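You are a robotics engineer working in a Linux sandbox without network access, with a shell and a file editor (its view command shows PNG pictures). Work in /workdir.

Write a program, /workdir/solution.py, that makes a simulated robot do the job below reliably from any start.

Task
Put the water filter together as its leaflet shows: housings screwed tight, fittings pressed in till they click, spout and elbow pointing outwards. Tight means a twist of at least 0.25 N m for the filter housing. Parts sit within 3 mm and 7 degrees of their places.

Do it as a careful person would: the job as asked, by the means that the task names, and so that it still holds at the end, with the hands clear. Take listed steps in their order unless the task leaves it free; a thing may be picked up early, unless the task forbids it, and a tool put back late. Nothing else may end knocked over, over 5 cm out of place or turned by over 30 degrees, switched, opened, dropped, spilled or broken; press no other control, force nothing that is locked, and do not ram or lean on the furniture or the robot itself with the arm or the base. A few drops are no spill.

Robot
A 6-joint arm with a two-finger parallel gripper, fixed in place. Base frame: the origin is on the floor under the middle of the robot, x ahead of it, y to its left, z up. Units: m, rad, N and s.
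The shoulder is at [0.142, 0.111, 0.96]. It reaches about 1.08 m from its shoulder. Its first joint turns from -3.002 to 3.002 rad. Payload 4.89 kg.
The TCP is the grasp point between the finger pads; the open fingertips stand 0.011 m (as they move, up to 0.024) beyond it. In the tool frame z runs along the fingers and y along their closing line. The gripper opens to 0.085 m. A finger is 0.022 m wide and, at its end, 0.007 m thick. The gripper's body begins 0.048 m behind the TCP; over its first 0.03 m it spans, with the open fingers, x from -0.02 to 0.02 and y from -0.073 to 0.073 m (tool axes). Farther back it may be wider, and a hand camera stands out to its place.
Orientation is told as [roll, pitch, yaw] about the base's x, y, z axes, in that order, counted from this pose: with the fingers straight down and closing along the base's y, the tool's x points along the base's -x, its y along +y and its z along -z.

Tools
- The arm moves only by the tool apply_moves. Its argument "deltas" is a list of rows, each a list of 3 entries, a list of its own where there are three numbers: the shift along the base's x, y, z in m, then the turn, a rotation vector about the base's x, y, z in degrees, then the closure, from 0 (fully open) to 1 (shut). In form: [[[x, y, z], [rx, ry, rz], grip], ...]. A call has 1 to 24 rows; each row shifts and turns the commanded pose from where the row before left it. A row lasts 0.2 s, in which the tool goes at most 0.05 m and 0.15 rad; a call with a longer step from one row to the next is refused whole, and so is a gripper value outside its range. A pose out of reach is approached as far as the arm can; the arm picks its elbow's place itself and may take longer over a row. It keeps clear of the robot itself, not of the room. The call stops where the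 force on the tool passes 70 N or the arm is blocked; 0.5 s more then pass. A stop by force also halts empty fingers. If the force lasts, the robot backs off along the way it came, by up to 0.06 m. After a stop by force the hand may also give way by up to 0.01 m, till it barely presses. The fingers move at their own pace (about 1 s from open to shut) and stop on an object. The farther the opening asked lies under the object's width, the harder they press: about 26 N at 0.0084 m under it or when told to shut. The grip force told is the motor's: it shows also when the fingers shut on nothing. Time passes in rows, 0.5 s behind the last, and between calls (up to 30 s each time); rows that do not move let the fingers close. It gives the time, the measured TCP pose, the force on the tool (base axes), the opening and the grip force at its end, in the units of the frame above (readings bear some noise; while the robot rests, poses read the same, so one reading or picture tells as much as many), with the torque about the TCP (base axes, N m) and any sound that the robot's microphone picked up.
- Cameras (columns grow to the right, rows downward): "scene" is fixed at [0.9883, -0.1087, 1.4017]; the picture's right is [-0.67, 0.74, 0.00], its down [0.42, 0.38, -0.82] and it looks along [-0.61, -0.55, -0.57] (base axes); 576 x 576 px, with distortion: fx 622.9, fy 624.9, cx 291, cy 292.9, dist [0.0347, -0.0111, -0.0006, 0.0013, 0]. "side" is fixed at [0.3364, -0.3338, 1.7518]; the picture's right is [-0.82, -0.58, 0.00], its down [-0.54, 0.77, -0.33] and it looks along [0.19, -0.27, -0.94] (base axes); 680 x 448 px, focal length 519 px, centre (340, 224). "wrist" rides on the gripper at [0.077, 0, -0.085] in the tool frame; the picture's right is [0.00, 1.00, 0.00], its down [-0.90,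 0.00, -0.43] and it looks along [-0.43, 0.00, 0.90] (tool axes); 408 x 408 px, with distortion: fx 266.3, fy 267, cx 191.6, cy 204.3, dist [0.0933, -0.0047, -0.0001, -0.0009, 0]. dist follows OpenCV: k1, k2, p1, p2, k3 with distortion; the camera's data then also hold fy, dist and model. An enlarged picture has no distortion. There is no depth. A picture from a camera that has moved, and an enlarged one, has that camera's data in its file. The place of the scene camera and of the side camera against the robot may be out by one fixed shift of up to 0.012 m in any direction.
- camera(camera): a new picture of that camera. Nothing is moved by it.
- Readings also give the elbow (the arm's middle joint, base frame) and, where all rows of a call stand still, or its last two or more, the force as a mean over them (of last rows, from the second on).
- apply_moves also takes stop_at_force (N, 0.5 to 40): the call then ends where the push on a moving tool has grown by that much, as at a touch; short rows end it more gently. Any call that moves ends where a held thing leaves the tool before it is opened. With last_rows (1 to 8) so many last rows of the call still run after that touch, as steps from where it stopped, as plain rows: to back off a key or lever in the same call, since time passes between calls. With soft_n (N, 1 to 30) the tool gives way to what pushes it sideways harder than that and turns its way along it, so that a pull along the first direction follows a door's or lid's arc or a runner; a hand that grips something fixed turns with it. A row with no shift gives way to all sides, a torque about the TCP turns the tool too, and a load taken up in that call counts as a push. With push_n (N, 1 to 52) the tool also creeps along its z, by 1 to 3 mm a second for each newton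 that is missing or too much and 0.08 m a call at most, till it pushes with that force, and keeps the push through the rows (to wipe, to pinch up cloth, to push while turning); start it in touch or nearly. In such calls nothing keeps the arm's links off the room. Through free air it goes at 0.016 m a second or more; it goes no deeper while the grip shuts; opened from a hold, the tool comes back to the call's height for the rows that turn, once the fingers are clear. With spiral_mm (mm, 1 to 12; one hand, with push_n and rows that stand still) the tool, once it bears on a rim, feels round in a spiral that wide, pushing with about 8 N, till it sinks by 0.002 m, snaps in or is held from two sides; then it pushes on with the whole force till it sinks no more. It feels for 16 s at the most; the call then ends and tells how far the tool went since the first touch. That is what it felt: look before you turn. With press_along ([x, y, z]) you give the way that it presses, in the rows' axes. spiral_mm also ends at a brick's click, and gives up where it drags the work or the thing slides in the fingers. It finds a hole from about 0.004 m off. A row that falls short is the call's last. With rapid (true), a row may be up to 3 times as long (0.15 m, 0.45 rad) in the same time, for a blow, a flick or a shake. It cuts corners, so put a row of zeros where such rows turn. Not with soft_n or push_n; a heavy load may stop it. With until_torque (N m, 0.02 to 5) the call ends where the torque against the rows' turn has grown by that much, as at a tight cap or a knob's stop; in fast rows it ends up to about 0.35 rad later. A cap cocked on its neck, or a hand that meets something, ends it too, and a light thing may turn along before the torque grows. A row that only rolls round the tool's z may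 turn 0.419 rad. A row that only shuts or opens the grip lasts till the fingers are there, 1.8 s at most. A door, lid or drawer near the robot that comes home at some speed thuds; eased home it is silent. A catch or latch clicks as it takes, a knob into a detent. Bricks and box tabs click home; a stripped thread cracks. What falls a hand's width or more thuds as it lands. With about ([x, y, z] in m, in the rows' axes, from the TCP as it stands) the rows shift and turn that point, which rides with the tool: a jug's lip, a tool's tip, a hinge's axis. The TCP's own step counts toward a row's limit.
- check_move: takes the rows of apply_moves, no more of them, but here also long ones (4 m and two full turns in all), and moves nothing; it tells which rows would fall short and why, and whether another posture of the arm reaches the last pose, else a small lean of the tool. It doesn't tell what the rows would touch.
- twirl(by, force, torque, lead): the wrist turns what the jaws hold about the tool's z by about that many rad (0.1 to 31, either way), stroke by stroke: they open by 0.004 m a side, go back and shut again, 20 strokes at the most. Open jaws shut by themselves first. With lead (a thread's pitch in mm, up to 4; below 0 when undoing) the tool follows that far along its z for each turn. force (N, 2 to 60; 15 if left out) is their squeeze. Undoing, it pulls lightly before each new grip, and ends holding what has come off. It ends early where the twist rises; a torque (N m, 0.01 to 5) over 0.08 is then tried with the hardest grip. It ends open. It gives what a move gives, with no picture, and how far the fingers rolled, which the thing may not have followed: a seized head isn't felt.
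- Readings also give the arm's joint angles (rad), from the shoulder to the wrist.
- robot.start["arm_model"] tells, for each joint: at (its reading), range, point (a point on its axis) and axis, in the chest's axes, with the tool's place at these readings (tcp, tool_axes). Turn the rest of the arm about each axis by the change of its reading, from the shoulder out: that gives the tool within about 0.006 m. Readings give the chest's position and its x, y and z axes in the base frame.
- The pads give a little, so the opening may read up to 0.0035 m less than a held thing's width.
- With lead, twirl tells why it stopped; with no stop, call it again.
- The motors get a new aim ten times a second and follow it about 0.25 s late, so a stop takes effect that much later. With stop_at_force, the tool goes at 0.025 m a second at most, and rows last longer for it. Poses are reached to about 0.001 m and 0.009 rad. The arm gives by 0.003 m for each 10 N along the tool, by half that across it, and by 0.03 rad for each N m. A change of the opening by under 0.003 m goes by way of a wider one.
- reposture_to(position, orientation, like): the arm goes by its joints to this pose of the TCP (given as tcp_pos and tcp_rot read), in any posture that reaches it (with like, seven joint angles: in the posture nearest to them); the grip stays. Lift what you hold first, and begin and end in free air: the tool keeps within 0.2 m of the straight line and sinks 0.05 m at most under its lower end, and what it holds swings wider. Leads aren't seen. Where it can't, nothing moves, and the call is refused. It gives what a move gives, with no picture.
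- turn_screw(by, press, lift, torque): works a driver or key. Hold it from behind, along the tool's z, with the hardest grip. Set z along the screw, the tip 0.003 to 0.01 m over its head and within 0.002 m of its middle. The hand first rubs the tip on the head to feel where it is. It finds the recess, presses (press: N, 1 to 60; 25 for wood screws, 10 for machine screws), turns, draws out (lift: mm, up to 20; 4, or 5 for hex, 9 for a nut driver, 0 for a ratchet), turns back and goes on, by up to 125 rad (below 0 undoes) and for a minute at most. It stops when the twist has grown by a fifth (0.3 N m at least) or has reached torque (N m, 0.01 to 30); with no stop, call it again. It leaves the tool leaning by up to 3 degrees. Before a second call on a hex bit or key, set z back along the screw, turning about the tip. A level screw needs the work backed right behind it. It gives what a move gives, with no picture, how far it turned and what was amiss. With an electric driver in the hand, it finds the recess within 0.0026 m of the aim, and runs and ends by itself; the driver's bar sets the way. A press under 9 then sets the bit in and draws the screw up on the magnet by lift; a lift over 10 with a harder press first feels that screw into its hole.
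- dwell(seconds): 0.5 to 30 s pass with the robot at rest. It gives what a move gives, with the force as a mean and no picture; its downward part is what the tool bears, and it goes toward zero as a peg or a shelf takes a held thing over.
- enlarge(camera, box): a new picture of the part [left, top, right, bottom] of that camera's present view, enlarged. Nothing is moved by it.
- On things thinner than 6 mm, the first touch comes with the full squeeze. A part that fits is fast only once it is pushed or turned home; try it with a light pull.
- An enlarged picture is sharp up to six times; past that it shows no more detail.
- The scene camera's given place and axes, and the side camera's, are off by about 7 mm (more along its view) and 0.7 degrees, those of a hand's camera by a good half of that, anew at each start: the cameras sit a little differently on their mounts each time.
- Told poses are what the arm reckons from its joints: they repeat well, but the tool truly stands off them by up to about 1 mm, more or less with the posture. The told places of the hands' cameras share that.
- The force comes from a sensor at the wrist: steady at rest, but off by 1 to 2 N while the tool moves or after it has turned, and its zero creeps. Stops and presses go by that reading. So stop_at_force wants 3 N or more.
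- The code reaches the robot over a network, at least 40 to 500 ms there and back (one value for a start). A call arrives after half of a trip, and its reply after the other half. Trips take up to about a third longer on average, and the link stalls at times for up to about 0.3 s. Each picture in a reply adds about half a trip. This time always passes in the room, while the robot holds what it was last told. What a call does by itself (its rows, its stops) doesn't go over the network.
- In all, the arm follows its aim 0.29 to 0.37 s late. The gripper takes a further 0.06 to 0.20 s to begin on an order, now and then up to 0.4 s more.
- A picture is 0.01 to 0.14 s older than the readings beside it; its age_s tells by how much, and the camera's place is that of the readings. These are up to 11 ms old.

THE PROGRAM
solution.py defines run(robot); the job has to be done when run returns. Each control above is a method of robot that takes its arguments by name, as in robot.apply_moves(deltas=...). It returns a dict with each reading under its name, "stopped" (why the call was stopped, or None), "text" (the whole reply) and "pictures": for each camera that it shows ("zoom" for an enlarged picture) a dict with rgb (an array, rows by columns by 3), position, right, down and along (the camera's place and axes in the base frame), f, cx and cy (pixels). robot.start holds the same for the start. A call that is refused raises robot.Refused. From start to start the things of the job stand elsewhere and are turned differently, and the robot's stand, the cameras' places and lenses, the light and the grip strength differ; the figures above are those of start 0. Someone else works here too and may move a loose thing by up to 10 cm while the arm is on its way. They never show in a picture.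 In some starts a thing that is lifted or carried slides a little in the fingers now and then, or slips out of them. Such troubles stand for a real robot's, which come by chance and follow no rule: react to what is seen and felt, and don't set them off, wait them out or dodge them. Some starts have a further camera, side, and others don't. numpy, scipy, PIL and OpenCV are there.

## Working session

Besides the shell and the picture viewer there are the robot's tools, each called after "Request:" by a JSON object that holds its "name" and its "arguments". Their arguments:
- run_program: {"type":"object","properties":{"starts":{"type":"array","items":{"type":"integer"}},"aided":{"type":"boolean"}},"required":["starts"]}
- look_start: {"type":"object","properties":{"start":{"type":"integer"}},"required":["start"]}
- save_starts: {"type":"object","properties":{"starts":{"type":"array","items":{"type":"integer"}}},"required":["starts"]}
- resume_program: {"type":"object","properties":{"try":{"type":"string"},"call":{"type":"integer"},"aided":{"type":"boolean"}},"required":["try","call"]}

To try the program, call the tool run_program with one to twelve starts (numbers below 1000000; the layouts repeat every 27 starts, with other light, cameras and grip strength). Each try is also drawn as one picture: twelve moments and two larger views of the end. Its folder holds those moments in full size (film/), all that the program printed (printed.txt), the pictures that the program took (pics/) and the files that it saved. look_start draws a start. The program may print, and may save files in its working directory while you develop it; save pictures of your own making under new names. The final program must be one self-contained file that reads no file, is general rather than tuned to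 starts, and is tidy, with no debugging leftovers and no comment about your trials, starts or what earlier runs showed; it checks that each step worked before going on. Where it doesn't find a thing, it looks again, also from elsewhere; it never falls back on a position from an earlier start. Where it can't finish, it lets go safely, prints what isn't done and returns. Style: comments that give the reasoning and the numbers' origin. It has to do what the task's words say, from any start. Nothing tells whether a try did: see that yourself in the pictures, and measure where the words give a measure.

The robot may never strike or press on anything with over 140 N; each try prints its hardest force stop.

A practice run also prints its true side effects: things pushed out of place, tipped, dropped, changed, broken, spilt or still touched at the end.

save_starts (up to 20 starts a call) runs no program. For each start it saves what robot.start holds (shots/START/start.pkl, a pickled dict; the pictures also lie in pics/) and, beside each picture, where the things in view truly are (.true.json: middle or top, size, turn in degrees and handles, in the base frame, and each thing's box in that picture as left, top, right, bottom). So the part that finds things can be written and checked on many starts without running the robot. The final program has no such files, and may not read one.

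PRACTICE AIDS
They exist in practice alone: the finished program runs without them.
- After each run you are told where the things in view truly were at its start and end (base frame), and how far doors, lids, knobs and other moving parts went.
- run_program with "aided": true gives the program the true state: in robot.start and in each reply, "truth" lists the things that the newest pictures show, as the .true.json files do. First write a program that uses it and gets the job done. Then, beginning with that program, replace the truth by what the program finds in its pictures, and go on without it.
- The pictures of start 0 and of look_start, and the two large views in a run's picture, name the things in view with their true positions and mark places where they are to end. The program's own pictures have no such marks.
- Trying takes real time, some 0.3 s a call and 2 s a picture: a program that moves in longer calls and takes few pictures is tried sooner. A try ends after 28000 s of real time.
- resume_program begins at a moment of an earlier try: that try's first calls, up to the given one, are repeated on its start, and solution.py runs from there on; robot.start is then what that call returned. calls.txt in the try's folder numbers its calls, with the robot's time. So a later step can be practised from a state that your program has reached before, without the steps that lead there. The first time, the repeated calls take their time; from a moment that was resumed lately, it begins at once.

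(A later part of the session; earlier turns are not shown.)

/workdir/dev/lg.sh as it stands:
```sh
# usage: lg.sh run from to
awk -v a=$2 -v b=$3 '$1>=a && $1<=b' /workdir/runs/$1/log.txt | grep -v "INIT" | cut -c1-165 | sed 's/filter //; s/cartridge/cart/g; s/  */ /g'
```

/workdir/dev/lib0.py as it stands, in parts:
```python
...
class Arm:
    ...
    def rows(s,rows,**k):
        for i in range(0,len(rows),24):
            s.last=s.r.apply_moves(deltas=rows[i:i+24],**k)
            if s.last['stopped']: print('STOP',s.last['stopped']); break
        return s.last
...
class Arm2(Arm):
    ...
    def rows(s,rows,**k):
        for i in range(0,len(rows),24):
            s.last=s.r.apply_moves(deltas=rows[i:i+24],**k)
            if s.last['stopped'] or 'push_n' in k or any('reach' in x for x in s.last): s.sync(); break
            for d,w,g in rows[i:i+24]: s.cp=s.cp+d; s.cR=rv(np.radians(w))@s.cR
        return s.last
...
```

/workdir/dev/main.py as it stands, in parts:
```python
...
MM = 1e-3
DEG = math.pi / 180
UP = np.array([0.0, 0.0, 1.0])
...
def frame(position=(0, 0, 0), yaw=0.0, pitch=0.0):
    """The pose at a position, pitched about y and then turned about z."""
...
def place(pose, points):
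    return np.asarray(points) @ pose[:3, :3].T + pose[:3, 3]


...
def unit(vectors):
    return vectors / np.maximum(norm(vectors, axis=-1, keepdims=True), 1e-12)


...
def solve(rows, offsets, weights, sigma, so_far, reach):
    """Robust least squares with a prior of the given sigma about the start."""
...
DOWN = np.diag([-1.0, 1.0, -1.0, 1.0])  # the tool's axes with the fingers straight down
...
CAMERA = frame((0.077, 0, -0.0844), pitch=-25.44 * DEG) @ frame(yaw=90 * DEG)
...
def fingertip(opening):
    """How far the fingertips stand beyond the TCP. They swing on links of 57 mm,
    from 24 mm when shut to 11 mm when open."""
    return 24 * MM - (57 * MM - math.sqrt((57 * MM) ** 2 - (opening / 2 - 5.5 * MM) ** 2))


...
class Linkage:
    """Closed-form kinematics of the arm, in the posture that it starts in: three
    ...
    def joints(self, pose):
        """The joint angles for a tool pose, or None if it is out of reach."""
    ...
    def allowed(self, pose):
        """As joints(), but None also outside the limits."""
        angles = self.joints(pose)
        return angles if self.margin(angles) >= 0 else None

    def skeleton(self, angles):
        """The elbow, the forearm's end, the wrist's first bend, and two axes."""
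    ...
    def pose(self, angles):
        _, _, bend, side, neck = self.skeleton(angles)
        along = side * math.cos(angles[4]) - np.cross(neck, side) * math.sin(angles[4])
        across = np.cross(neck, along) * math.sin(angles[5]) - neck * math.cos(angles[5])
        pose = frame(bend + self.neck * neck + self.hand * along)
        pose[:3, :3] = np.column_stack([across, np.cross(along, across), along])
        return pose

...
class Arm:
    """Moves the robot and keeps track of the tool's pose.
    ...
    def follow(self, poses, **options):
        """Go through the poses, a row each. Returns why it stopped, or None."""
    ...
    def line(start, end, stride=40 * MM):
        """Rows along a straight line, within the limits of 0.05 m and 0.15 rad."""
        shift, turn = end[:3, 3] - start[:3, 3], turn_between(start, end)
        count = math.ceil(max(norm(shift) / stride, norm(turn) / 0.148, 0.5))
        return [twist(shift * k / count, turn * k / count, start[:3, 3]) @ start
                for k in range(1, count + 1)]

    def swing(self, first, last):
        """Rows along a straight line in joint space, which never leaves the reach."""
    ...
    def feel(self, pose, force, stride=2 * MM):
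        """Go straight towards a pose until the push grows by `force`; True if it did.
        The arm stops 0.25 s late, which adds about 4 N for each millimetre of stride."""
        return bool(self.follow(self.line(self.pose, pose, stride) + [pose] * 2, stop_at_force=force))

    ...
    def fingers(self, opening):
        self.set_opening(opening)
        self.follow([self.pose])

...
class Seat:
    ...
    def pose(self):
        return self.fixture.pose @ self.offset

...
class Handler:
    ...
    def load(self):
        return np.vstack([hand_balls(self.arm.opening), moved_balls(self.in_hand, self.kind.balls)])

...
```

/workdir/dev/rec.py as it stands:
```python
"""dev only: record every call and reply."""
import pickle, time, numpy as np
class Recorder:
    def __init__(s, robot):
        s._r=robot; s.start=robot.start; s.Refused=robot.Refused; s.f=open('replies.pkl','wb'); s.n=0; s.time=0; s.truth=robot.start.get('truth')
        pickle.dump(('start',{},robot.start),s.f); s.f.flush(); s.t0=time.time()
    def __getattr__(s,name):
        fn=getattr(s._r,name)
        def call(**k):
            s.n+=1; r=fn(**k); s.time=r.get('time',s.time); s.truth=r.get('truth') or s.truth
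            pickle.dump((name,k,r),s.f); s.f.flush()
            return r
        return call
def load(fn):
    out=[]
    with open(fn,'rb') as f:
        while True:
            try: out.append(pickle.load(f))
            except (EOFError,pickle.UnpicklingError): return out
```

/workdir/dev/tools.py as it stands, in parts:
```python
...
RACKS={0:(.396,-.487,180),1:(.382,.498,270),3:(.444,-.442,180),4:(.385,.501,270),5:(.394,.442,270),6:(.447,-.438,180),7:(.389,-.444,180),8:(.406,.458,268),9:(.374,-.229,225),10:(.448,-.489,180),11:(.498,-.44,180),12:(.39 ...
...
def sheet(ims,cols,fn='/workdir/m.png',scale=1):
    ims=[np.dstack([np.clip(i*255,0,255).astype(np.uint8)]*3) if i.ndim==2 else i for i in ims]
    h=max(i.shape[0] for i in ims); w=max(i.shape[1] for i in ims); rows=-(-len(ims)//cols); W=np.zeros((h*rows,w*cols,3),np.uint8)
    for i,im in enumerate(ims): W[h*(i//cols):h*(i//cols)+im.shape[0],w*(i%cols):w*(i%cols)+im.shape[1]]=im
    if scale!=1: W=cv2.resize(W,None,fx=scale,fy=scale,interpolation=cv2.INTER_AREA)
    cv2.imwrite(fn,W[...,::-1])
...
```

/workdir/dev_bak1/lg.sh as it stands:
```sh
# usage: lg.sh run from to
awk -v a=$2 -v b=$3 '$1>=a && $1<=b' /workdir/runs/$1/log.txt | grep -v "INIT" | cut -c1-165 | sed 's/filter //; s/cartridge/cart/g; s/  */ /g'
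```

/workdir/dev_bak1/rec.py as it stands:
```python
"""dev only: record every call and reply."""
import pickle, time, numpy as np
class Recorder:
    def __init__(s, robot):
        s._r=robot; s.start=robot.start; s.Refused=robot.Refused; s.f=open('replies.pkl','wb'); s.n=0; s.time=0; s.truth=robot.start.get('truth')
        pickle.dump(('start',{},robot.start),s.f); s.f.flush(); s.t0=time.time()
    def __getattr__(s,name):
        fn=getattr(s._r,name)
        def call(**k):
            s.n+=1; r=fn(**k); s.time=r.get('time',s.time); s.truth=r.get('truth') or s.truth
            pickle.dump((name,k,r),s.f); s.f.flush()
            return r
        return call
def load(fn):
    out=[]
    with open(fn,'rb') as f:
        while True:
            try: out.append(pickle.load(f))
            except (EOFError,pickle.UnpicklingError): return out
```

View /workdir/runs/016_start9/film.png

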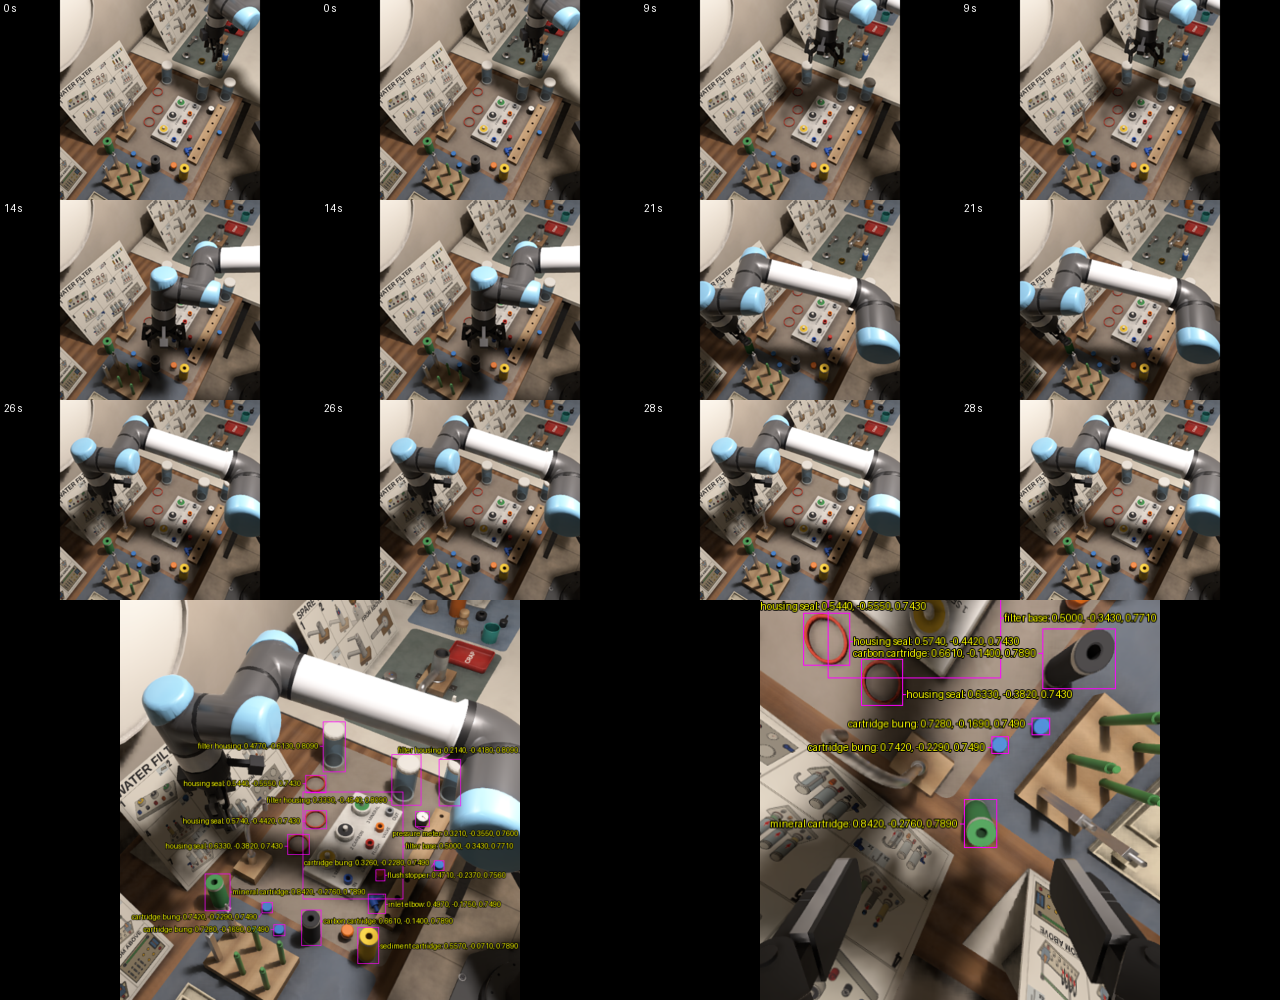

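```bash
cd /workdir/dev; cat > t_calls.py <<'E'
from tools import *
L=load(f'/workdir/runs/{sys.argv[1]}/replies.pkl')
for i in range(int(sys.argv[2]),min(len(L),int(sys.argv[3])+1)):
    n,k,r=L[i]
    if n=='enlarge': continue
    print(i,n,len(k.get('deltas',[])),{a:b for a,b in k.items() if a!='deltas'},r.get('tcp_pos'),np.round(np.delete(r.get('joint angles'),2),2),'F',r.get('ft_force'),r.get('opening'),(r.get('stopped') or '')[:60],r.get('heard',''))
E
python t_calls.py 016_start9 0 24; sh lg.sh 016_start3 60 170 | head -40
```

```text
0 start 0 {} [0.3396, -0.4356, 1.0839] [-1.26  0.03  1.69  1.72  1.57 -1.26] F [0.0, 0.0, 0.0] 0.0851  
1 apply_moves 7 {} [0.5227, -0.3383, 1.1206] [-0.8   0.26  1.31  1.42  1.72 -0.79] F [-0.2, -0.4, 0.2] 0.0851  
6 apply_moves 17 {} [0.4833, -0.3741, 1.1209] [-1.04  0.16  1.44  1.5   1.39  1.04] F [1.1, -2.9, 2.2] 0.0851  
11 apply_moves 10 {} [0.637, -0.0929, 1.041] [-0.48  0.2   1.61  1.76  1.36  1.35] F [0.5, -3.1, 2.0] 0.0851  
16 apply_moves 19 {} [0.848, -0.1923, 1.0406] [-0.36  1.01  0.29  1.17  1.73 -0.87] F [-0.8, 1.0, 0.3] 0.0851  
21 apply_moves 17 {} [0.7976, -0.2917, 1.0426] [-0.52  0.92  0.46  1.23  1.65 -0.41] F [0.4, -0.4, 0.1] 0.0851 stopped in row 7: the arm was blocked; the commanded pose is 
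22 apply_moves 10 {} [0.7759, -0.3003, 1.0549] [-0.55  0.85  0.55  1.25  1.65 -0.39] F [-1.2, 1.0, 2.4] 0.0851 stopped in row 3: the arm was blocked; the commanded pose is 
23 apply_moves 9 {} [0.772, -0.3011, 1.0552] [-0.55  0.84  0.56  1.25  1.65 -0.38] F [-0.5, 0.0, 0.6] 0.0851 stopped in row 2: the arm was blocked; the commanded pose is 
 61 91 search; lost: []
 61 91 mount [-5.0 2.4 2.0]
 66 105 study inlet elbow True best 0.76 moved[0.6 0.2 -0.0]err[0.7 -0.5 0.4] tilt 90/90
 66 105 take inlet elbow cost 1.8 44,0,-90,0 lean 0,0 play 0.006 -> ('rack', '[118.5 249.8 9.4]')
 74 122 hover [0.0 -0.7] open 40.0/40.0 settle [0.2 -0.4 -0.0] [0.1 -0.0 -0.3] score 0.41 err[1.1 -1.6 0.4] tilt 90/90
 77 130 watch best 0.76 slid [0.0 0.3 -1.1] [1.0 -0.3 -0.5] open 40.0 err[1.9 -0.7 -0.3] tilt 91/90
 79 134 press 4.0 left [-0.7 -0.1 -1.1] F [0.2 -0.3 0.3] []
 85 148 study inlet elbow True best 0.76 moved[-0.6 0.0 -0.0]err[0.9 -1.0 0.5] tilt 90/90
 85 148 take inlet elbow cost 2.7 1,90,-60,0 lean 30,60 play 0.006 -> ('rack', '[0.0 0.0 6.8]')
 93 162 hover [-0.1 -0.3] open 35.7/35.5 settle [-0.7 -0.1 0.0] [0.1 0.0 -0.4] score 0.78 err[0.3 -0.3 0.5] tilt 90/90
 97 172 watch best 0.80 slid [1.9 -2.4 0.3] [-0.4 -0.2 -1.4] open 35.7 err[2.1 -1.8 0.3] tilt 0/0
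 98 172 sight [0.7 -1.4]
 99 174 TROUBLE in line_up it met something over its seat
 108 199 base best 0.65 [-0.1 0.2] -0.0 err[0.4 -0.3 0.0] tilt 0/0
 113 211 study inlet elbow True best 0.63 moved[0.2 -1.1 -0.0]err[1.1 -0.1 0.5] tilt 90/90
 113 211 take inlet elbow cost 2.7 1,90,-60,0 lean 30,60 play 0.006 -> ('rack', '[0.0 0.0 6.8]')
 121 226 hover [-0.2 -0.2] open 35.7/35.5 settle [-0.0 0.3 0.0] [0.1 0.0 -0.5] score 0.77 err[0.6 -0.1 0.5] tilt 90/90
 125 236 watch best 0.77 slid [2.0 -2.4 0.5] [-0.6 -0.3 -1.6] open 35.7 err[2.0 -2.2 0.3] tilt 1/0
 126 236 sight [0.8 -1.1]
 127 238 TROUBLE in line_up it met something over its seat
 136 263 base best 0.67 [-0.1 -0.1] 0.1 err[0.3 -0.4 0.0] tilt 0/0
 141 274 study inlet elbow True best 0.66 moved[1.2 -0.9 -0.0]err[1.2 -1.0 0.5] tilt 90/90
 141 274 take inlet elbow cost 2.7 1,90,-60,0 lean 30,60 play 0.006 -> ('rack', '[0.0 0.0 6.8]')
 149 289 hover [-0.1 -0.1] open 35.7/35.5 settle [-0.1 0.2 0.0] [0.1 0.0 -0.4] score 0.74 err[-0.1 -1.0 0.5] tilt 90/90
 153 300 watch best 0.80 slid [1.1 -1.2 0.2] [0.1 0.0 -3.4] open 35.7 err[0.9 -1.6 0.2] tilt 0/0
 154 300 sight [0.8 -1.5]
 155 304 TROUBLE in line_up it met something over its seat
 155 304 MOUNT inlet elbow False real 347
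```

```bash
cd /workdir; ls shots/9/pics runs/016_start9/film; python - <<'E'
import cv2,numpy as np,glob,json
fs=sorted(glob.glob('/workdir/runs/016_start9/film/*'))
a=cv2.imread(fs[-1]); print(a.shape)
ims=[a]+[cv2.imread(f) for f in sorted(glob.glob('/workdir/shots/9/pics/*s*e.png'))]
ims=[cv2.resize(i,None,fx=560/i.shape[0],fy=560/i.shape[0]) for i in ims]
cv2.imwrite('/workdir/m.png',np.hstack(ims)); print({k:v for k,v in json.load(open('/workdir/shots/9/pics/000_scene.json')).items()})
E
cd dev; python - <<'E'
from tools import *
L=load('/workdir/runs/016_start9/replies.pkl'); K=Linkage(L[0][2])
for i in (16,21,22,23):
    r=L[i][2]; print(r['text'].split('\n')[-1], np.round(K.skeleton(np.delete(r['joint angles'],2))[:3],2).tolist(), r['ft_torque'])
print(np.round([[*d[0],*d[1]] for d in L[21][1]['deltas']][:9],3)); print(np.round([[*d[0],*d[1]] for d in L[22][1]['deltas']][:4],3))
E
```

```text
runs/016_start9/film:
00_0s.png
01_0s.png
02_9s.png
03_9s.png
04_14s.png
05_14s.png
06_21s.png
07_21s.png
08_26s.png
09_26s.png
10_28s.png
11_28s.png

shots/9/pics:
000_scene.json
000_scene.png
000_scene.true.json
000_side.json
000_side.png
000_side.true.json
000_wrist.json
000_wrist.png
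000_wrist.true.json
(400, 640, 3)
{'position': [0.7446, 0.3209, 1.8451], 'right': [-0.9642, 0.2652, 0.0], 'down': [0.2118, 0.7701, -0.6018], 'along': [-0.1596, -0.5802, -0.7987], 'f': 769.6, 'cx': 291.0, 'cy': 292.9, 'fy': 772.1, 'dist': [0.0347, -0.0111, -0.0006, 0.0013, 0], 'model': 'radial', 'age_s': 0.034}
chest axes: [[1.0, 0.0, 0.0], [0.0, 1.0, 0.0], [0.0, 0.0, 1.0]] [[0.4, -0.13, 1.19], [0.75, -0.26, 1.29], [0.8, -0.13, 1.29]] [-0.12, -0.14, 0.04]
stopped in row 7: the arm was blocked; the commanded pose is now the measured one [[0.35, -0.17, 1.22], [0.69, -0.36, 1.3], [0.75, -0.24, 1.3]] [0.05, 0.05, -0.01]
stopped in row 3: the arm was blocked; the commanded pose is now the measured one [[0.33, -0.17, 1.24], [0.66, -0.37, 1.31], [0.73, -0.25, 1.31]] [-0.08, -0.13, 0.0]
stopped in row 2: the arm was blocked; the commanded pose is now the measured one [[0.33, -0.17, 1.24], [0.66, -0.37, 1.31], [0.73, -0.25, 1.31]] [0.01, -0.06, -0.01]
[[-0.01  -0.024  0.     0.036 -0.81  -7.932]
 [-0.011 -0.023  0.     0.036 -0.704 -7.949]
 [-0.011 -0.022  0.     0.043 -0.599 -7.963]
 [-0.012 -0.022  0.     0.059 -0.496 -7.975]
 [-0.013 -0.021  0.     0.083 -0.395 -7.985]
 [-0.014 -0.02   0.     0.115 -0.297 -7.992]
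 [-0.015 -0.019  0.     0.155 -0.201 -7.998]
 [-0.015 -0.019  0.     0.202 -0.11  -8.002]
 [-0.016 -0.018 -0.     0.256 -0.022 -8.003]]
[[-0.032 -0.022  0.016  0.202  0.204 -4.886]
 [-0.034 -0.019  0.015  0.205  0.215 -4.887]
 [-0.035 -0.015  0.013  0.211  0.226 -4.889]
 [-0.037 -0.011  0.011  0.218  0.237 -4.89 ]]
```

View /workdir/m.png

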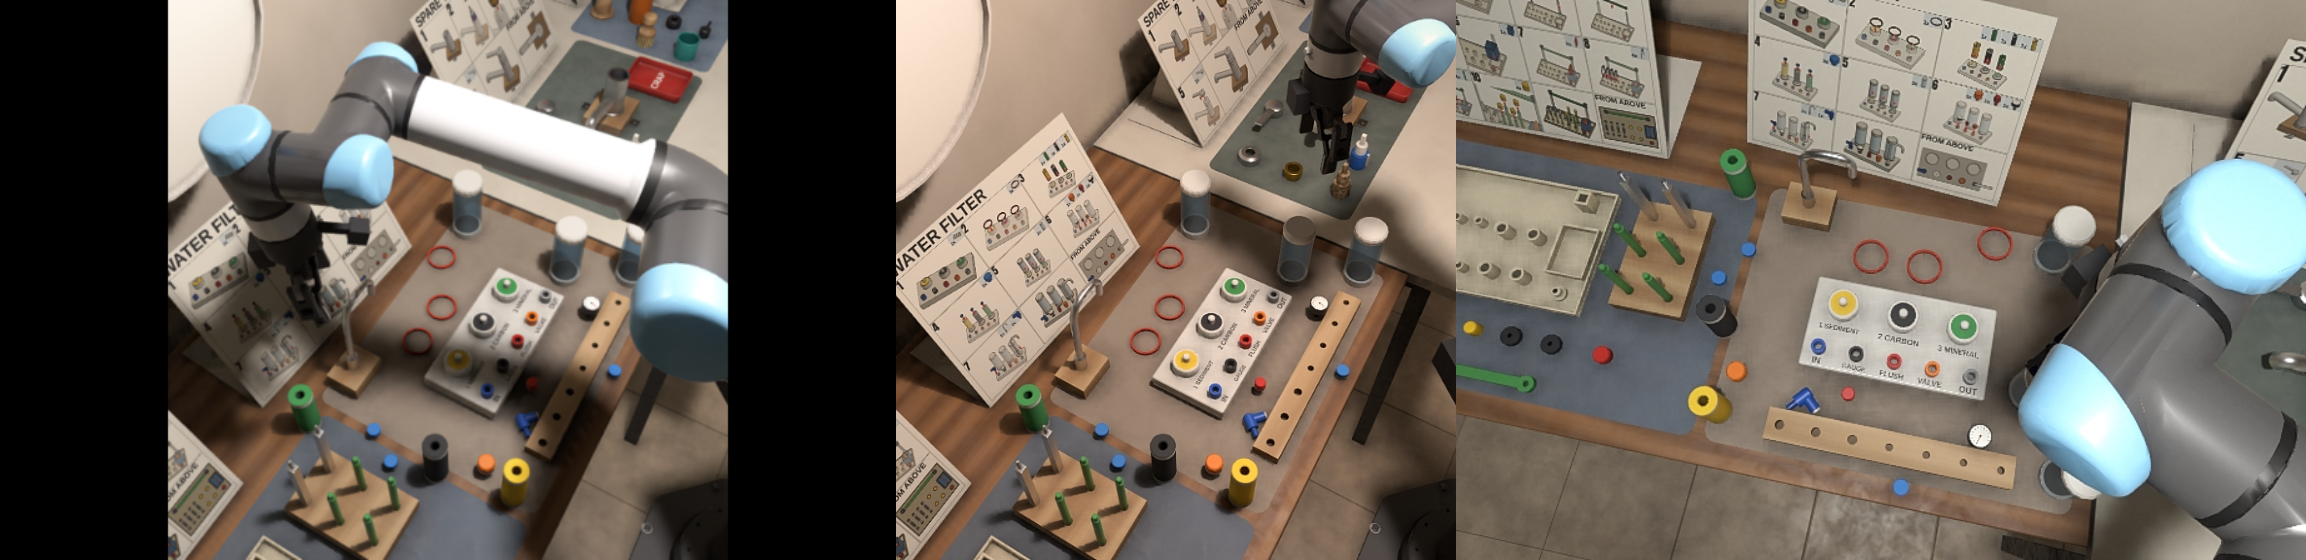

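```bash
cd /workdir/dev; python - <<'E'
from tools import *
for n in range(17):
    s=pickle.load(open(f'/workdir/shots/{n}/start.pkl','rb')); x,y,a=RACKS.get(n,(0,0,0)); R=inv(frame((x,y,0),a*DEG))
    print(n,[(k,np.round(p['position'],2).tolist(),np.round(place(R,p['position'])[:2],2).tolist()) for k,p in s['pictures'].items() if k!='wrist'])
L=load('/workdir/runs/016_start9/replies.pkl'); K=Linkage(L[0][2])
for i in (16,21,22,23):
    r=L[i][2]; print(r['time'],r['elbow'],r['chest position'],r['tcp_rot'])
E
cat ../runs/016_start9/calls.txt | tail -5 | cut -c1-200
```

```text
0 [('scene', [0.99, -0.11, 1.4], [-0.59, -0.38]), ('side', [0.34, -0.33, 1.75], [0.06, -0.15])]
1 [('scene', [0.11, 1.03, 1.43], [-0.53, -0.28]), ('side', [0.21, 0.71, 2.05], [-0.21, -0.18])]
2 [('scene', [1.14, -0.44, 1.44], [1.14, -0.44]), ('side', [0.34, -0.46, 1.79], [0.34, -0.46])]
3 [('scene', [0.88, -0.07, 1.46], [-0.44, -0.38]), ('side', [0.27, -0.32, 1.77], [0.18, -0.12])]
4 [('scene', [0.39, 1.05, 1.5], [-0.55, 0.01]), ('side', [0.41, 0.48, 1.72], [0.02, 0.03])]
5 [('scene', [0.2, 1.02, 1.45], [-0.57, -0.19]), ('side', [0.21, 0.44, 1.74], [-0.0, -0.18])]
6 [('scene', [-0.18, -0.3, 1.46], [0.63, -0.14]), ('side', [0.36, -0.38, 1.78], [0.09, -0.06])]
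7 [('scene', [0.8, -0.32, 1.61], [-0.41, -0.12]), ('side', [0.18, -0.4, 1.72], [0.21, -0.04])]
8 [('scene', [0.27, 1.0, 1.6], [-0.54, -0.15]), ('side', [0.08, 0.71, 2.08], [-0.24, -0.34])]
9 [('scene', [0.74, 0.32, 1.85], [-0.65, -0.13]), ('side', [0.32, -0.18, 1.7], [0.0, -0.07])]
10 [('scene', [0.97, -0.18, 1.4], [-0.52, -0.31]), ('side', [0.5, -0.7, 1.74], [-0.05, 0.21])]
11 [('scene', [1.1, -0.33, 1.38], [-0.61, -0.11]), ('side', [0.55, -0.29, 1.74], [-0.05, -0.15])]
12 [('scene', [0.05, 1.14, 1.82], [-0.67, -0.34]), ('side', [0.23, 0.4, 1.78], [0.07, -0.16])]
13 [('scene', [-0.21, 1.13, 1.67], [-0.62, -0.61]), ('side', [0.23, 0.25, 1.72], [0.26, -0.16])]
14 [('scene', [1.03, -0.25, 1.36], [-0.57, -0.26]), ('side', [0.47, -0.46, 1.78], [-0.02, -0.04])]
15 [('scene', [0.42, 1.02, 1.44], [-0.57, -0.06]), ('side', [0.34, 0.24, 1.76], [0.21, -0.14])]
16 [('scene', [0.28, 1.11, 1.33], [-0.61, -0.12]), ('side', [0.22, 0.48, 1.67], [0.03, -0.17])]
20.8 [0.4, -0.1192, 1.1849] [0.0001, 0.0, 0.96] [-0.003, 0.209, 0.52]
25.0 [0.355, -0.1621, 1.219] [0.0, 0.0, 0.96] [-0.013, 0.166, -0.105]
26.4 [0.337, -0.1602, 1.2398] [-0.0008, 0.0002, 0.96] [-0.016, 0.166, -0.154]
27.7 [0.3341, -0.1589, 1.2431] [0.0, 0.0, 0.96] [-0.016, 0.174, -0.166]
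19 22.2 s enlarge
20 22.7 s enlarge
21 25.0 s apply_moves
22 26.4 s apply_moves
23 27.7 s apply_moves
```

```bash
cd /workdir; cat > solution.py <<'E'
import sys; sys.path.insert(0,'/workdir/dev')
from rec import load
import numpy as np
def run(robot):
    L=load('/workdir/runs/016_start9/replies.pkl'); rows=L[21][1]['deltas']
    def go(rs,tag):
        r=robot.apply_moves(deltas=rs); print(tag,r['time'],r['tcp_pos'],r['tcp_rot'][2],r['chest position'],r['ft_force'],r['stopped']); return r['stopped']
    done=[]
    for i in range(0,14,2):
        if go(rows[i:i+2],i): break
        done+=rows[i:i+2]
    back=[[[-x for x in a],[-x for x in b],g] for a,b,g in done[::-1]]
    if not go(back,'back'): go(rows,'again')
E
```

```text
(no output)
```

Request:
{"name": "resume_program", "arguments": {"try": "016_start9", "call": 20}}

```text
start 9: the program ran to its end; ended at 32 s after 5 calls; force stops 0; side effects: none; picture: runs/017_start9/film.png
truly, at the start (base frame, m): filter base middle [0.5, -0.343, 0.771], turned -135.0 degrees; housing seal middle [0.633, -0.382, 0.743], turned -15.0 degrees; sediment cartridge middle [0.557, -0.071, 0.789], turned 25.0 degrees; cartridge bung middle [0.742, -0.229, 0.749], turned 86.0 degrees; housing seal middle [0.574, -0.442, 0.743], turned -143.0 degrees; carbon cartridge middle [0.661, -0.14, 0.789], turned -106.0 degrees; cartridge bung middle [0.728, -0.169, 0.749], turned 89.0 degrees; housing seal middle [0.544, -0.555, 0.743], turned -144.0 degrees; mineral cartridge middle [0.842, -0.276, 0.789], turned 51.0 degrees; cartridge bung middle [0.326, -0.228, 0.749], turned -54.0 degrees; filter housing middle [0.214, -0.418, 0.809], turned 107.0 degrees; filter housing middle [0.333, -0.454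, 0.809], turned -56.0 degrees; filter housing middle [0.477, -0.613, 0.809], turned 140.0 degrees; inlet elbow middle [0.497, -0.175, 0.749], turned 4.0 degrees; pressure meter middle [0.321, -0.355, 0.76], turned -109.0 degrees; flush stopper middle [0.471, -0.237, 0.756], turned 12.0 degrees
truly, at the end (base frame, m): filter base middle [0.5, -0.343, 0.771], turned -135.0 degrees; housing seal middle [0.633, -0.382, 0.743], turned -15.0 degrees; sediment cartridge middle [0.557, -0.071, 0.789], turned 25.0 degrees; cartridge bung middle [0.742, -0.229, 0.749], turned 86.0 degrees; housing seal middle [0.574, -0.442, 0.743], turned -143.0 degrees; carbon cartridge middle [0.661, -0.14, 0.789], turned -106.0 degrees; cartridge bung middle [0.728, -0.169, 0.749], turned 89.0 degrees; housing seal middle [0.544, -0.555, 0.743], turned -144.0 degrees; mineral cartridge middle [0.842, -0.276, 0.789], turned 51.0 degrees; cartridge bung middle [0.326, -0.228, 0.749], turned -54.0 degrees; filter housing middle [0.214, -0.418, 0.809], turned 107.0 degrees; filter housing middle [0.333, -0.454, 0.809], turned -56.0 degrees; filter housing middle [0.477, -0.613, 0.809], turned 140.0 degrees; inlet elbow middle [0.497, -0.175, 0.749], turned 4.0 degrees; pressure meter middle [0.321, -0.355, 0.76], turned -109.0 degrees; flush stopper middle [0.471, -0.237, 0.756], turned 12.0 degrees
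0 24.2 [0.8278, -0.2386, 1.0413] 0.244 [0.0001, 0.0, 0.96] [0.3, 0.5, 0.1] None
2 26.4 [0.8038, -0.2828, 1.0424] -0.033 [0.0001, 0.0, 0.96] [0.0, 0.4, 0.6] None
4 27.7 [0.7968, -0.292, 1.0422] -0.112 [0.0001, 0.0002, 0.96] [-0.3, 0.3, 0.7] stopped in row 2: the arm was blocked; the commanded pose is now the measured one
back 30.2 [0.8406, -0.2038, 1.0401] 0.445 [0.0001, 0.0, 0.96] [-0.2, 1.1, 0.0] None
again 32.1 [0.7972, -0.292, 1.0414] -0.107 [0.0001, 0.0002, 0.96] [-0.2, -0.5, 0.4] stopped in row 6: the arm was blocked; the commanded pose is now the measured one
```

```bash
cd /workdir; cat > solution.py <<'E'
import sys; sys.path.insert(0,'/workdir/dev')
from main import *
import pickle
def run(robot):
    arm=Arm(robot); L=arm.linkage; ims=[]
    for pos,aim in (((0.45,-0.2,1.25),(0.8,-0.5,1.35)),((0.6,0.0,1.25),(0.75,-0.5,1.35)),((0.3,-0.42,1.25),(0.8,-0.42,1.35))):
        best=None
        for yaw in range(0,360,10):
          for pitch in range(-120,121,5):
            T=frame(pos,yaw*DEG,pitch*DEG)@DOWN; q=L.allowed(T)
            if q is None: continue
            C=T@CAMERA; s=unit(np.array(aim)-C[:3,3])@C[:3,:3]@unit(np.array([0,-.15,1]))
            if best is None or s>best[0]: best=(s,q)
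        print(arm.follow(arm.swing(L.joints(arm.pose),best[1])+[L.pose(best[1])]*2),best[0])
        ims.append(robot.camera(camera='wrist')['pictures']['wrist'])
    pickle.dump(ims,open('ims.pkl','wb'))
E
python - <<'E'
import cv2,numpy as np
ims=[cv2.resize(cv2.imread(f'/workdir/shots/{n}/pics/000_scene.png'),(260,260),interpolation=cv2.INTER_AREA) for n in range(17)]+[np.zeros((260,260,3),np.uint8)]
cv2.imwrite('/workdir/m2.png',np.vstack([np.hstack(ims[i:i+6]) for i in (0,6,12)]))
E
```

```text
(no output)
```

Request:
{"name": "run_program", "arguments": {"starts": [9], "aided": true}}

```text
start 9: the program ran to its end; ended at 29 s after 9 calls; force stops 0; side effects: none; picture: runs/018_start9/film.png
truly, at the start (base frame, m): filter base middle [0.5, -0.343, 0.771], turned -135.0 degrees; housing seal middle [0.633, -0.382, 0.743], turned -15.0 degrees; sediment cartridge middle [0.557, -0.071, 0.789], turned 25.0 degrees; cartridge bung middle [0.742, -0.229, 0.749], turned 86.0 degrees; housing seal middle [0.574, -0.442, 0.743], turned -143.0 degrees; carbon cartridge middle [0.661, -0.14, 0.789], turned -106.0 degrees; cartridge bung middle [0.728, -0.169, 0.749], turned 89.0 degrees; housing seal middle [0.544, -0.555, 0.743], turned -144.0 degrees; mineral cartridge middle [0.842, -0.276, 0.789], turned 51.0 degrees; cartridge bung middle [0.326, -0.228, 0.749], turned -54.0 degrees; filter housing middle [0.214, -0.418, 0.809], turned 107.0 degrees; filter housing middle [0.333, -0.454, 0.809], turned -56.0 degrees; filter housing middle [0.477, -0.613, 0.809], turned 140.0 degrees; inlet elbow middle [0.497, -0.175, 0.749], turned 4.0 degrees; pressure meter middle [0.321, -0.355, 0.76], turned -109.0 degrees; flush stopper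 middle [0.471, -0.237, 0.756], turned 12.0 degrees
truly, at the end (base frame, m): filter base middle [0.5, -0.343, 0.771], turned -135.0 degrees; housing seal middle [0.633, -0.382, 0.743], turned -15.0 degrees; sediment cartridge middle [0.557, -0.071, 0.789], turned 25.0 degrees; cartridge bung middle [0.742, -0.229, 0.749], turned 86.0 degrees; housing seal middle [0.574, -0.442, 0.743], turned -143.0 degrees; carbon cartridge middle [0.661, -0.14, 0.789], turned -106.0 degrees; cartridge bung middle [0.728, -0.169, 0.749], turned 89.0 degrees; housing seal middle [0.544, -0.555, 0.743], turned -144.0 degrees; mineral cartridge middle [0.842, -0.276, 0.789], turned 51.0 degrees; cartridge bung middle [0.326, -0.228, 0.749], turned -54.0 degrees; filter housing middle [0.214, -0.418, 0.809], turned 107.0 degrees; filter housing middle [0.333, -0.454, 0.809], turned -56.0 degrees; filter housing middle [0.477, -0.613, 0.809], turned 140.0 degrees; inlet elbow middle [0.497, -0.175, 0.749], turned 4.0 degrees; pressure meter middle [0.321, -0.355, 0.76], turned -109.0 degrees; flush stopper middle [0.471, -0.237, 0.756], turned 12.0 degrees
None 0.9628863507143839
None 0.9438214749999769
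None 0.984620967832397
```

```bash
cd /workdir/dev; python - <<'E'
from tools import *
import glob
P=pickle.load(open(sorted(glob.glob('/workdir/runs/*_start9/ims.pkl'))[-1],'rb')); sheet([p['rgb'] for p in P],3)
E
```

```text
(no output)
```

View /workdir/m.png

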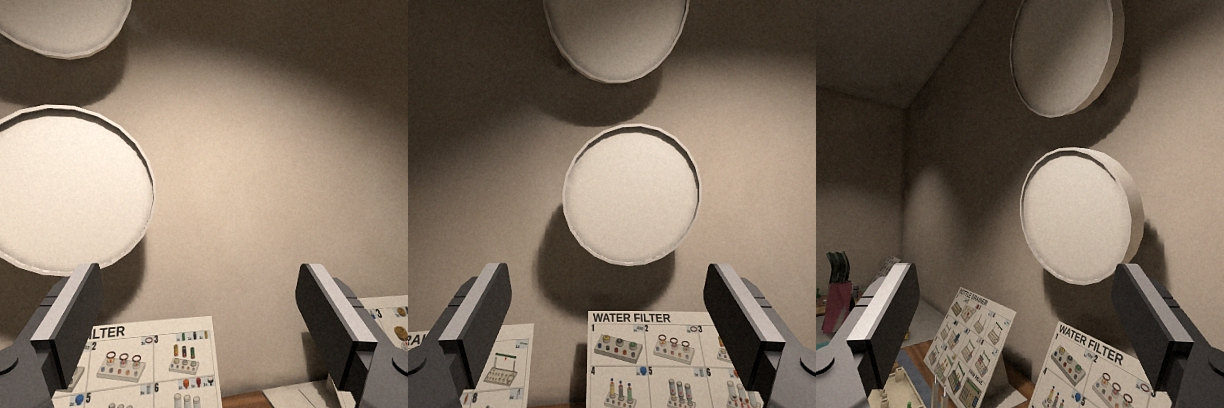

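View /workdir/m2.png

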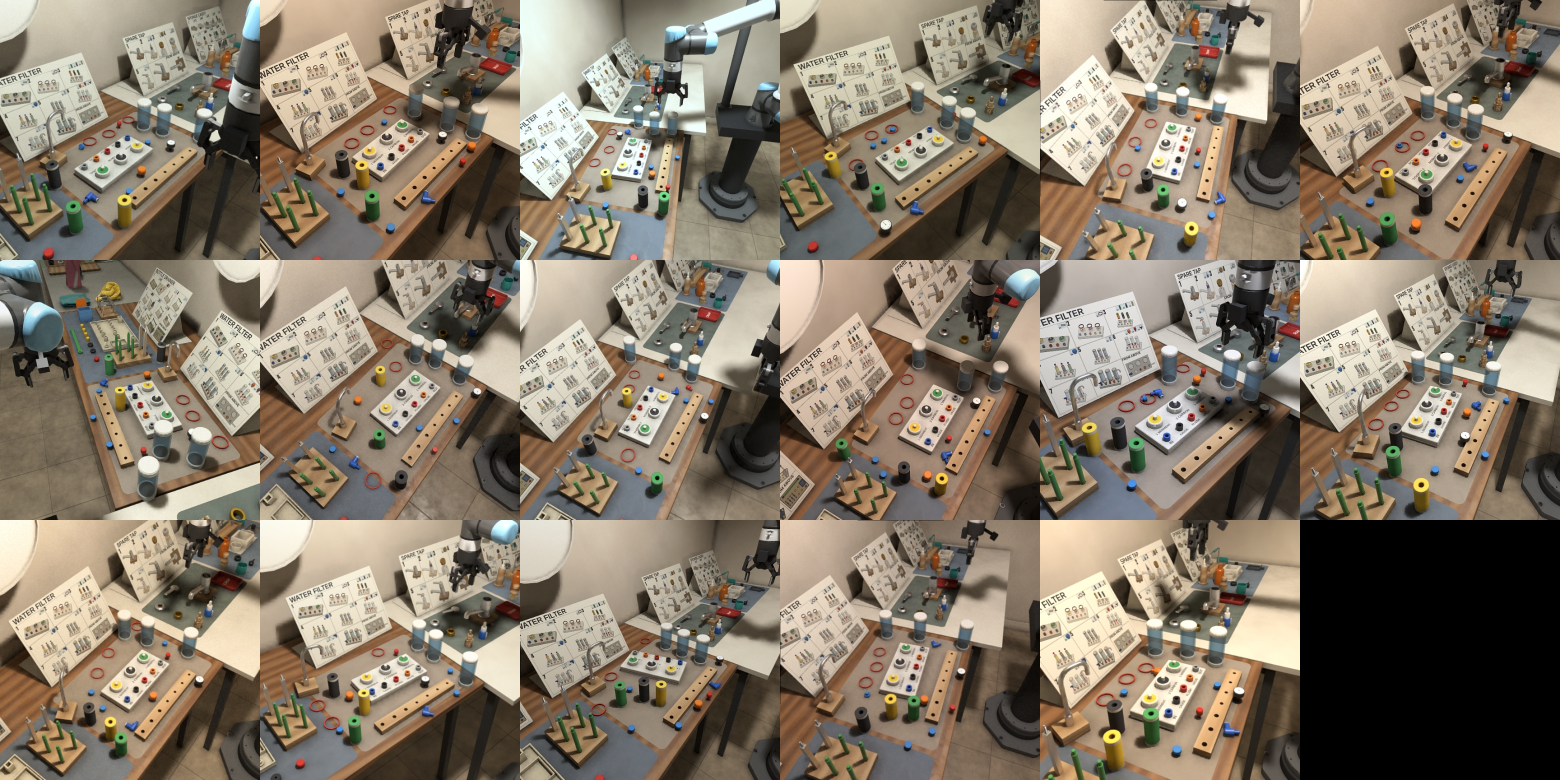

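```bash
cd /workdir/dev; python - <<'E'
from tools import *
P=pickle.load(open('/workdir/runs/018_start9/ims.pkl','rb')); b=bench_of=None
rack=pickle.load(open('/workdir/dev/scene9.pkl','rb'))[1]; R=inv(rack)
def ray(p,u):
    K=np.array([[p['f'],0,p['cx']],[0,p['fy'],p['cy']],[0,0,1]]); x=cv2.undistortPoints(np.array([[u]],float),K,np.array(p['dist']))[0,0]
    return np.array(p['position']),unit(x[0]*np.array(p['right'])+x[1]*np.array(p['down'])+p['along'])
def tri(obs):
    A=np.zeros((3,3)); y=np.zeros(3)
    for i,u in obs:
        o,d=ray(P[i],u); M=np.eye(3)-np.outer(d,d); A+=M; y+=M@o
    x=np.linalg.solve(A,y); return np.round(place(R,x),3),[round(norm(np.cross(x-ray(P[i],u)[0],ray(P[i],u)[1])),3) for i,u in obs]
print('top',tri([(0,(55,105)),(1,(226,124)),(2,(258,148))]))
print('bottom',tri([(0,(62,276)),(1,(222,266)),(2,(262,283))]))
print('right',tri([(0,(155,190)),(1,(294,197)),(2,(313,220))]))
print('leaflet TL',tri([(1,(179,311)),(2,(241,323))]))
L=load('/workdir/runs/016_start9/replies.pkl'); K=Linkage(L[0][2])
for i in (16,21,22):
    q=np.delete(L[i][2]['joint angles'],2); j,e,bend,side,neck=K.skeleton(q); print(i,np.round(place(R,[j,e,bend,bend+K.neck*neck,K.pose(q)[:3,3]]),2).tolist())
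print(np.round(place(R,K.shoulder),2))
E
```

```text
top (array([-0.209,  0.537,  0.737]), [np.float64(0.025), np.float64(0.015), np.float64(0.013)])
bottom (array([-0.21 ,  0.551,  0.384]), [np.float64(0.015), np.float64(0.01), np.float64(0.008)])
right (array([-0.033,  0.507,  0.556]), [np.float64(0.012), np.float64(0.001), np.float64(0.013)])
leaflet TL (array([-0.308,  0.583,  0.256]), [np.float64(0.003), np.float64(0.003)])
16 [[-0.1, -0.07, 0.45], [-0.26, 0.27, 0.55], [-0.38, 0.22, 0.55], [-0.42, 0.31, 0.54], [-0.37, 0.29, 0.3]]
21 [[-0.04, -0.07, 0.48], [-0.14, 0.3, 0.56], [-0.27, 0.26, 0.56], [-0.29, 0.36, 0.54], [-0.26, 0.33, 0.3]]
22 [[-0.02, -0.09, 0.5], [-0.12, 0.29, 0.57], [-0.25, 0.26, 0.57], [-0.27, 0.35, 0.55], [-0.24, 0.32, 0.31]]
[ 0.05 -0.4   0.22]
```

```bash
cd /workdir; cat > solution.py <<'E'
import sys; sys.path.insert(0,'/workdir/dev')
from main import *
import pickle
def run(robot):
    arm=Arm(robot); L=arm.linkage; rack=pickle.load(open('/workdir/dev/scene9.pkl','rb'))[1]; R=inv(rack); arm.fingers(0)
    def pose(x,y,z): return rack@frame((x,y,z),90*DEG,-85*DEG)@DOWN@frame(-fingertip(0)*UP)
    first=True
    for z,xs in ((.56,(-.5,-.40,-.35,-.29,-.21,-.13,-.06,0,.15,.35)),(.46,(-.21,)),(.40,(-.21,-.33)),(.35,(-.21,)),(.31,(-.21,)),(.68,(-.21,))):
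        out=[]
        for x in xs:
            T=pose(x,.29,z); q=L.joints(T)
            if q is None: out.append((x,'reach')); continue
            s=arm.follow(arm.swing(L.joints(arm.pose),q)+[T]*2)
            hit=arm.feel(pose(x,.50,z),4,4*MM); tip=place(R@arm.pose,fingertip(0)*UP)
            out.append((x,round(tip[1],3),(arm.reply['stopped'] or '-')[17:30] if hit else 'free')); arm.follow(arm.line(arm.pose,T)+[T])
        print(z,str(out).replace('np.float64',''))
E
```

```text
(no output)
```

Request:
{"name": "run_program", "arguments": {"starts": [9], "aided": true}}

```text
start 9: the program ran to its end; ended at 252 s after 72 calls; force stops 0; side effects: none; picture: runs/019_start9/film.png
truly, at the start (base frame, m): filter base middle [0.5, -0.343, 0.771], turned -135.0 degrees; housing seal middle [0.633, -0.382, 0.743], turned -15.0 degrees; sediment cartridge middle [0.557, -0.071, 0.789], turned 25.0 degrees; cartridge bung middle [0.742, -0.229, 0.749], turned 86.0 degrees; housing seal middle [0.574, -0.442, 0.743], turned -143.0 degrees; carbon cartridge middle [0.661, -0.14, 0.789], turned -106.0 degrees; cartridge bung middle [0.728, -0.169, 0.749], turned 89.0 degrees; housing seal middle [0.544, -0.555, 0.743], turned -144.0 degrees; mineral cartridge middle [0.842, -0.276, 0.789], turned 51.0 degrees; cartridge bung middle [0.326, -0.228, 0.749], turned -54.0 degrees; filter housing middle [0.214, -0.418, 0.809], turned 107.0 degrees; filter housing middle [0.333, -0.454, 0.809], turned -56.0 degrees; filter housing middle [0.477, -0.613, 0.809], turned 140.0 degrees; inlet elbow middle [0.497, -0.175, 0.749], turned 4.0 degrees; pressure meter middle [0.321, -0.355, 0.76], turned -109.0 degrees; flush stopper middle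 [0.471, -0.237, 0.756], turned 12.0 degrees
truly, at the end (base frame, m): filter base middle [0.5, -0.343, 0.771], turned -135.0 degrees; housing seal middle [0.633, -0.382, 0.743], turned -15.0 degrees; sediment cartridge middle [0.557, -0.071, 0.789], turned 25.0 degrees; cartridge bung middle [0.742, -0.229, 0.749], turned 86.0 degrees; housing seal middle [0.574, -0.442, 0.743], turned -143.0 degrees; carbon cartridge middle [0.661, -0.14, 0.789], turned -106.0 degrees; cartridge bung middle [0.728, -0.169, 0.749], turned 89.0 degrees; housing seal middle [0.544, -0.555, 0.743], turned -144.0 degrees; mineral cartridge middle [0.842, -0.276, 0.789], turned 51.0 degrees; cartridge bung middle [0.326, -0.228, 0.749], turned -54.0 degrees; filter housing middle [0.214, -0.418, 0.809], turned 107.0 degrees; filter housing middle [0.333, -0.454, 0.809], turned -56.0 degrees; filter housing middle [0.477, -0.613, 0.809], turned 140.0 degrees; inlet elbow middle [0.497, -0.175, 0.749], turned 4.0 degrees; pressure meter middle [0.321, -0.355, 0.76], turned -109.0 degrees; flush stopper middle [0.471, -0.237, 0.756], turned 12.0 degrees
0.56 [(-0.5, (0.441), ''), (-0.4, (0.5), 'free'), (-0.35, (0.452), ': the force o'), (-0.29, (0.398), ' the force on'), (-0.21, (0.38), ': the force o'), (-0.13, (0.397), ' the force on'), (-0.06, (0.46), ': the force o'), (0, (0.5), 'free'), (0.15, (0.5), 'free'), (0.35, (0.5), 'free')]
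0.46 [(-0.21, (0.41), ' the force on')]
0.4 [(-0.21, (0.486), ' the force on'), (-0.33, (0.5), 'free')]
0.35 [(-0.21, (0.5), 'free')]
0.31 [(-0.21, (0.5), 'free')]
0.68 [(-0.21, (0.417), ': the force o')]
```

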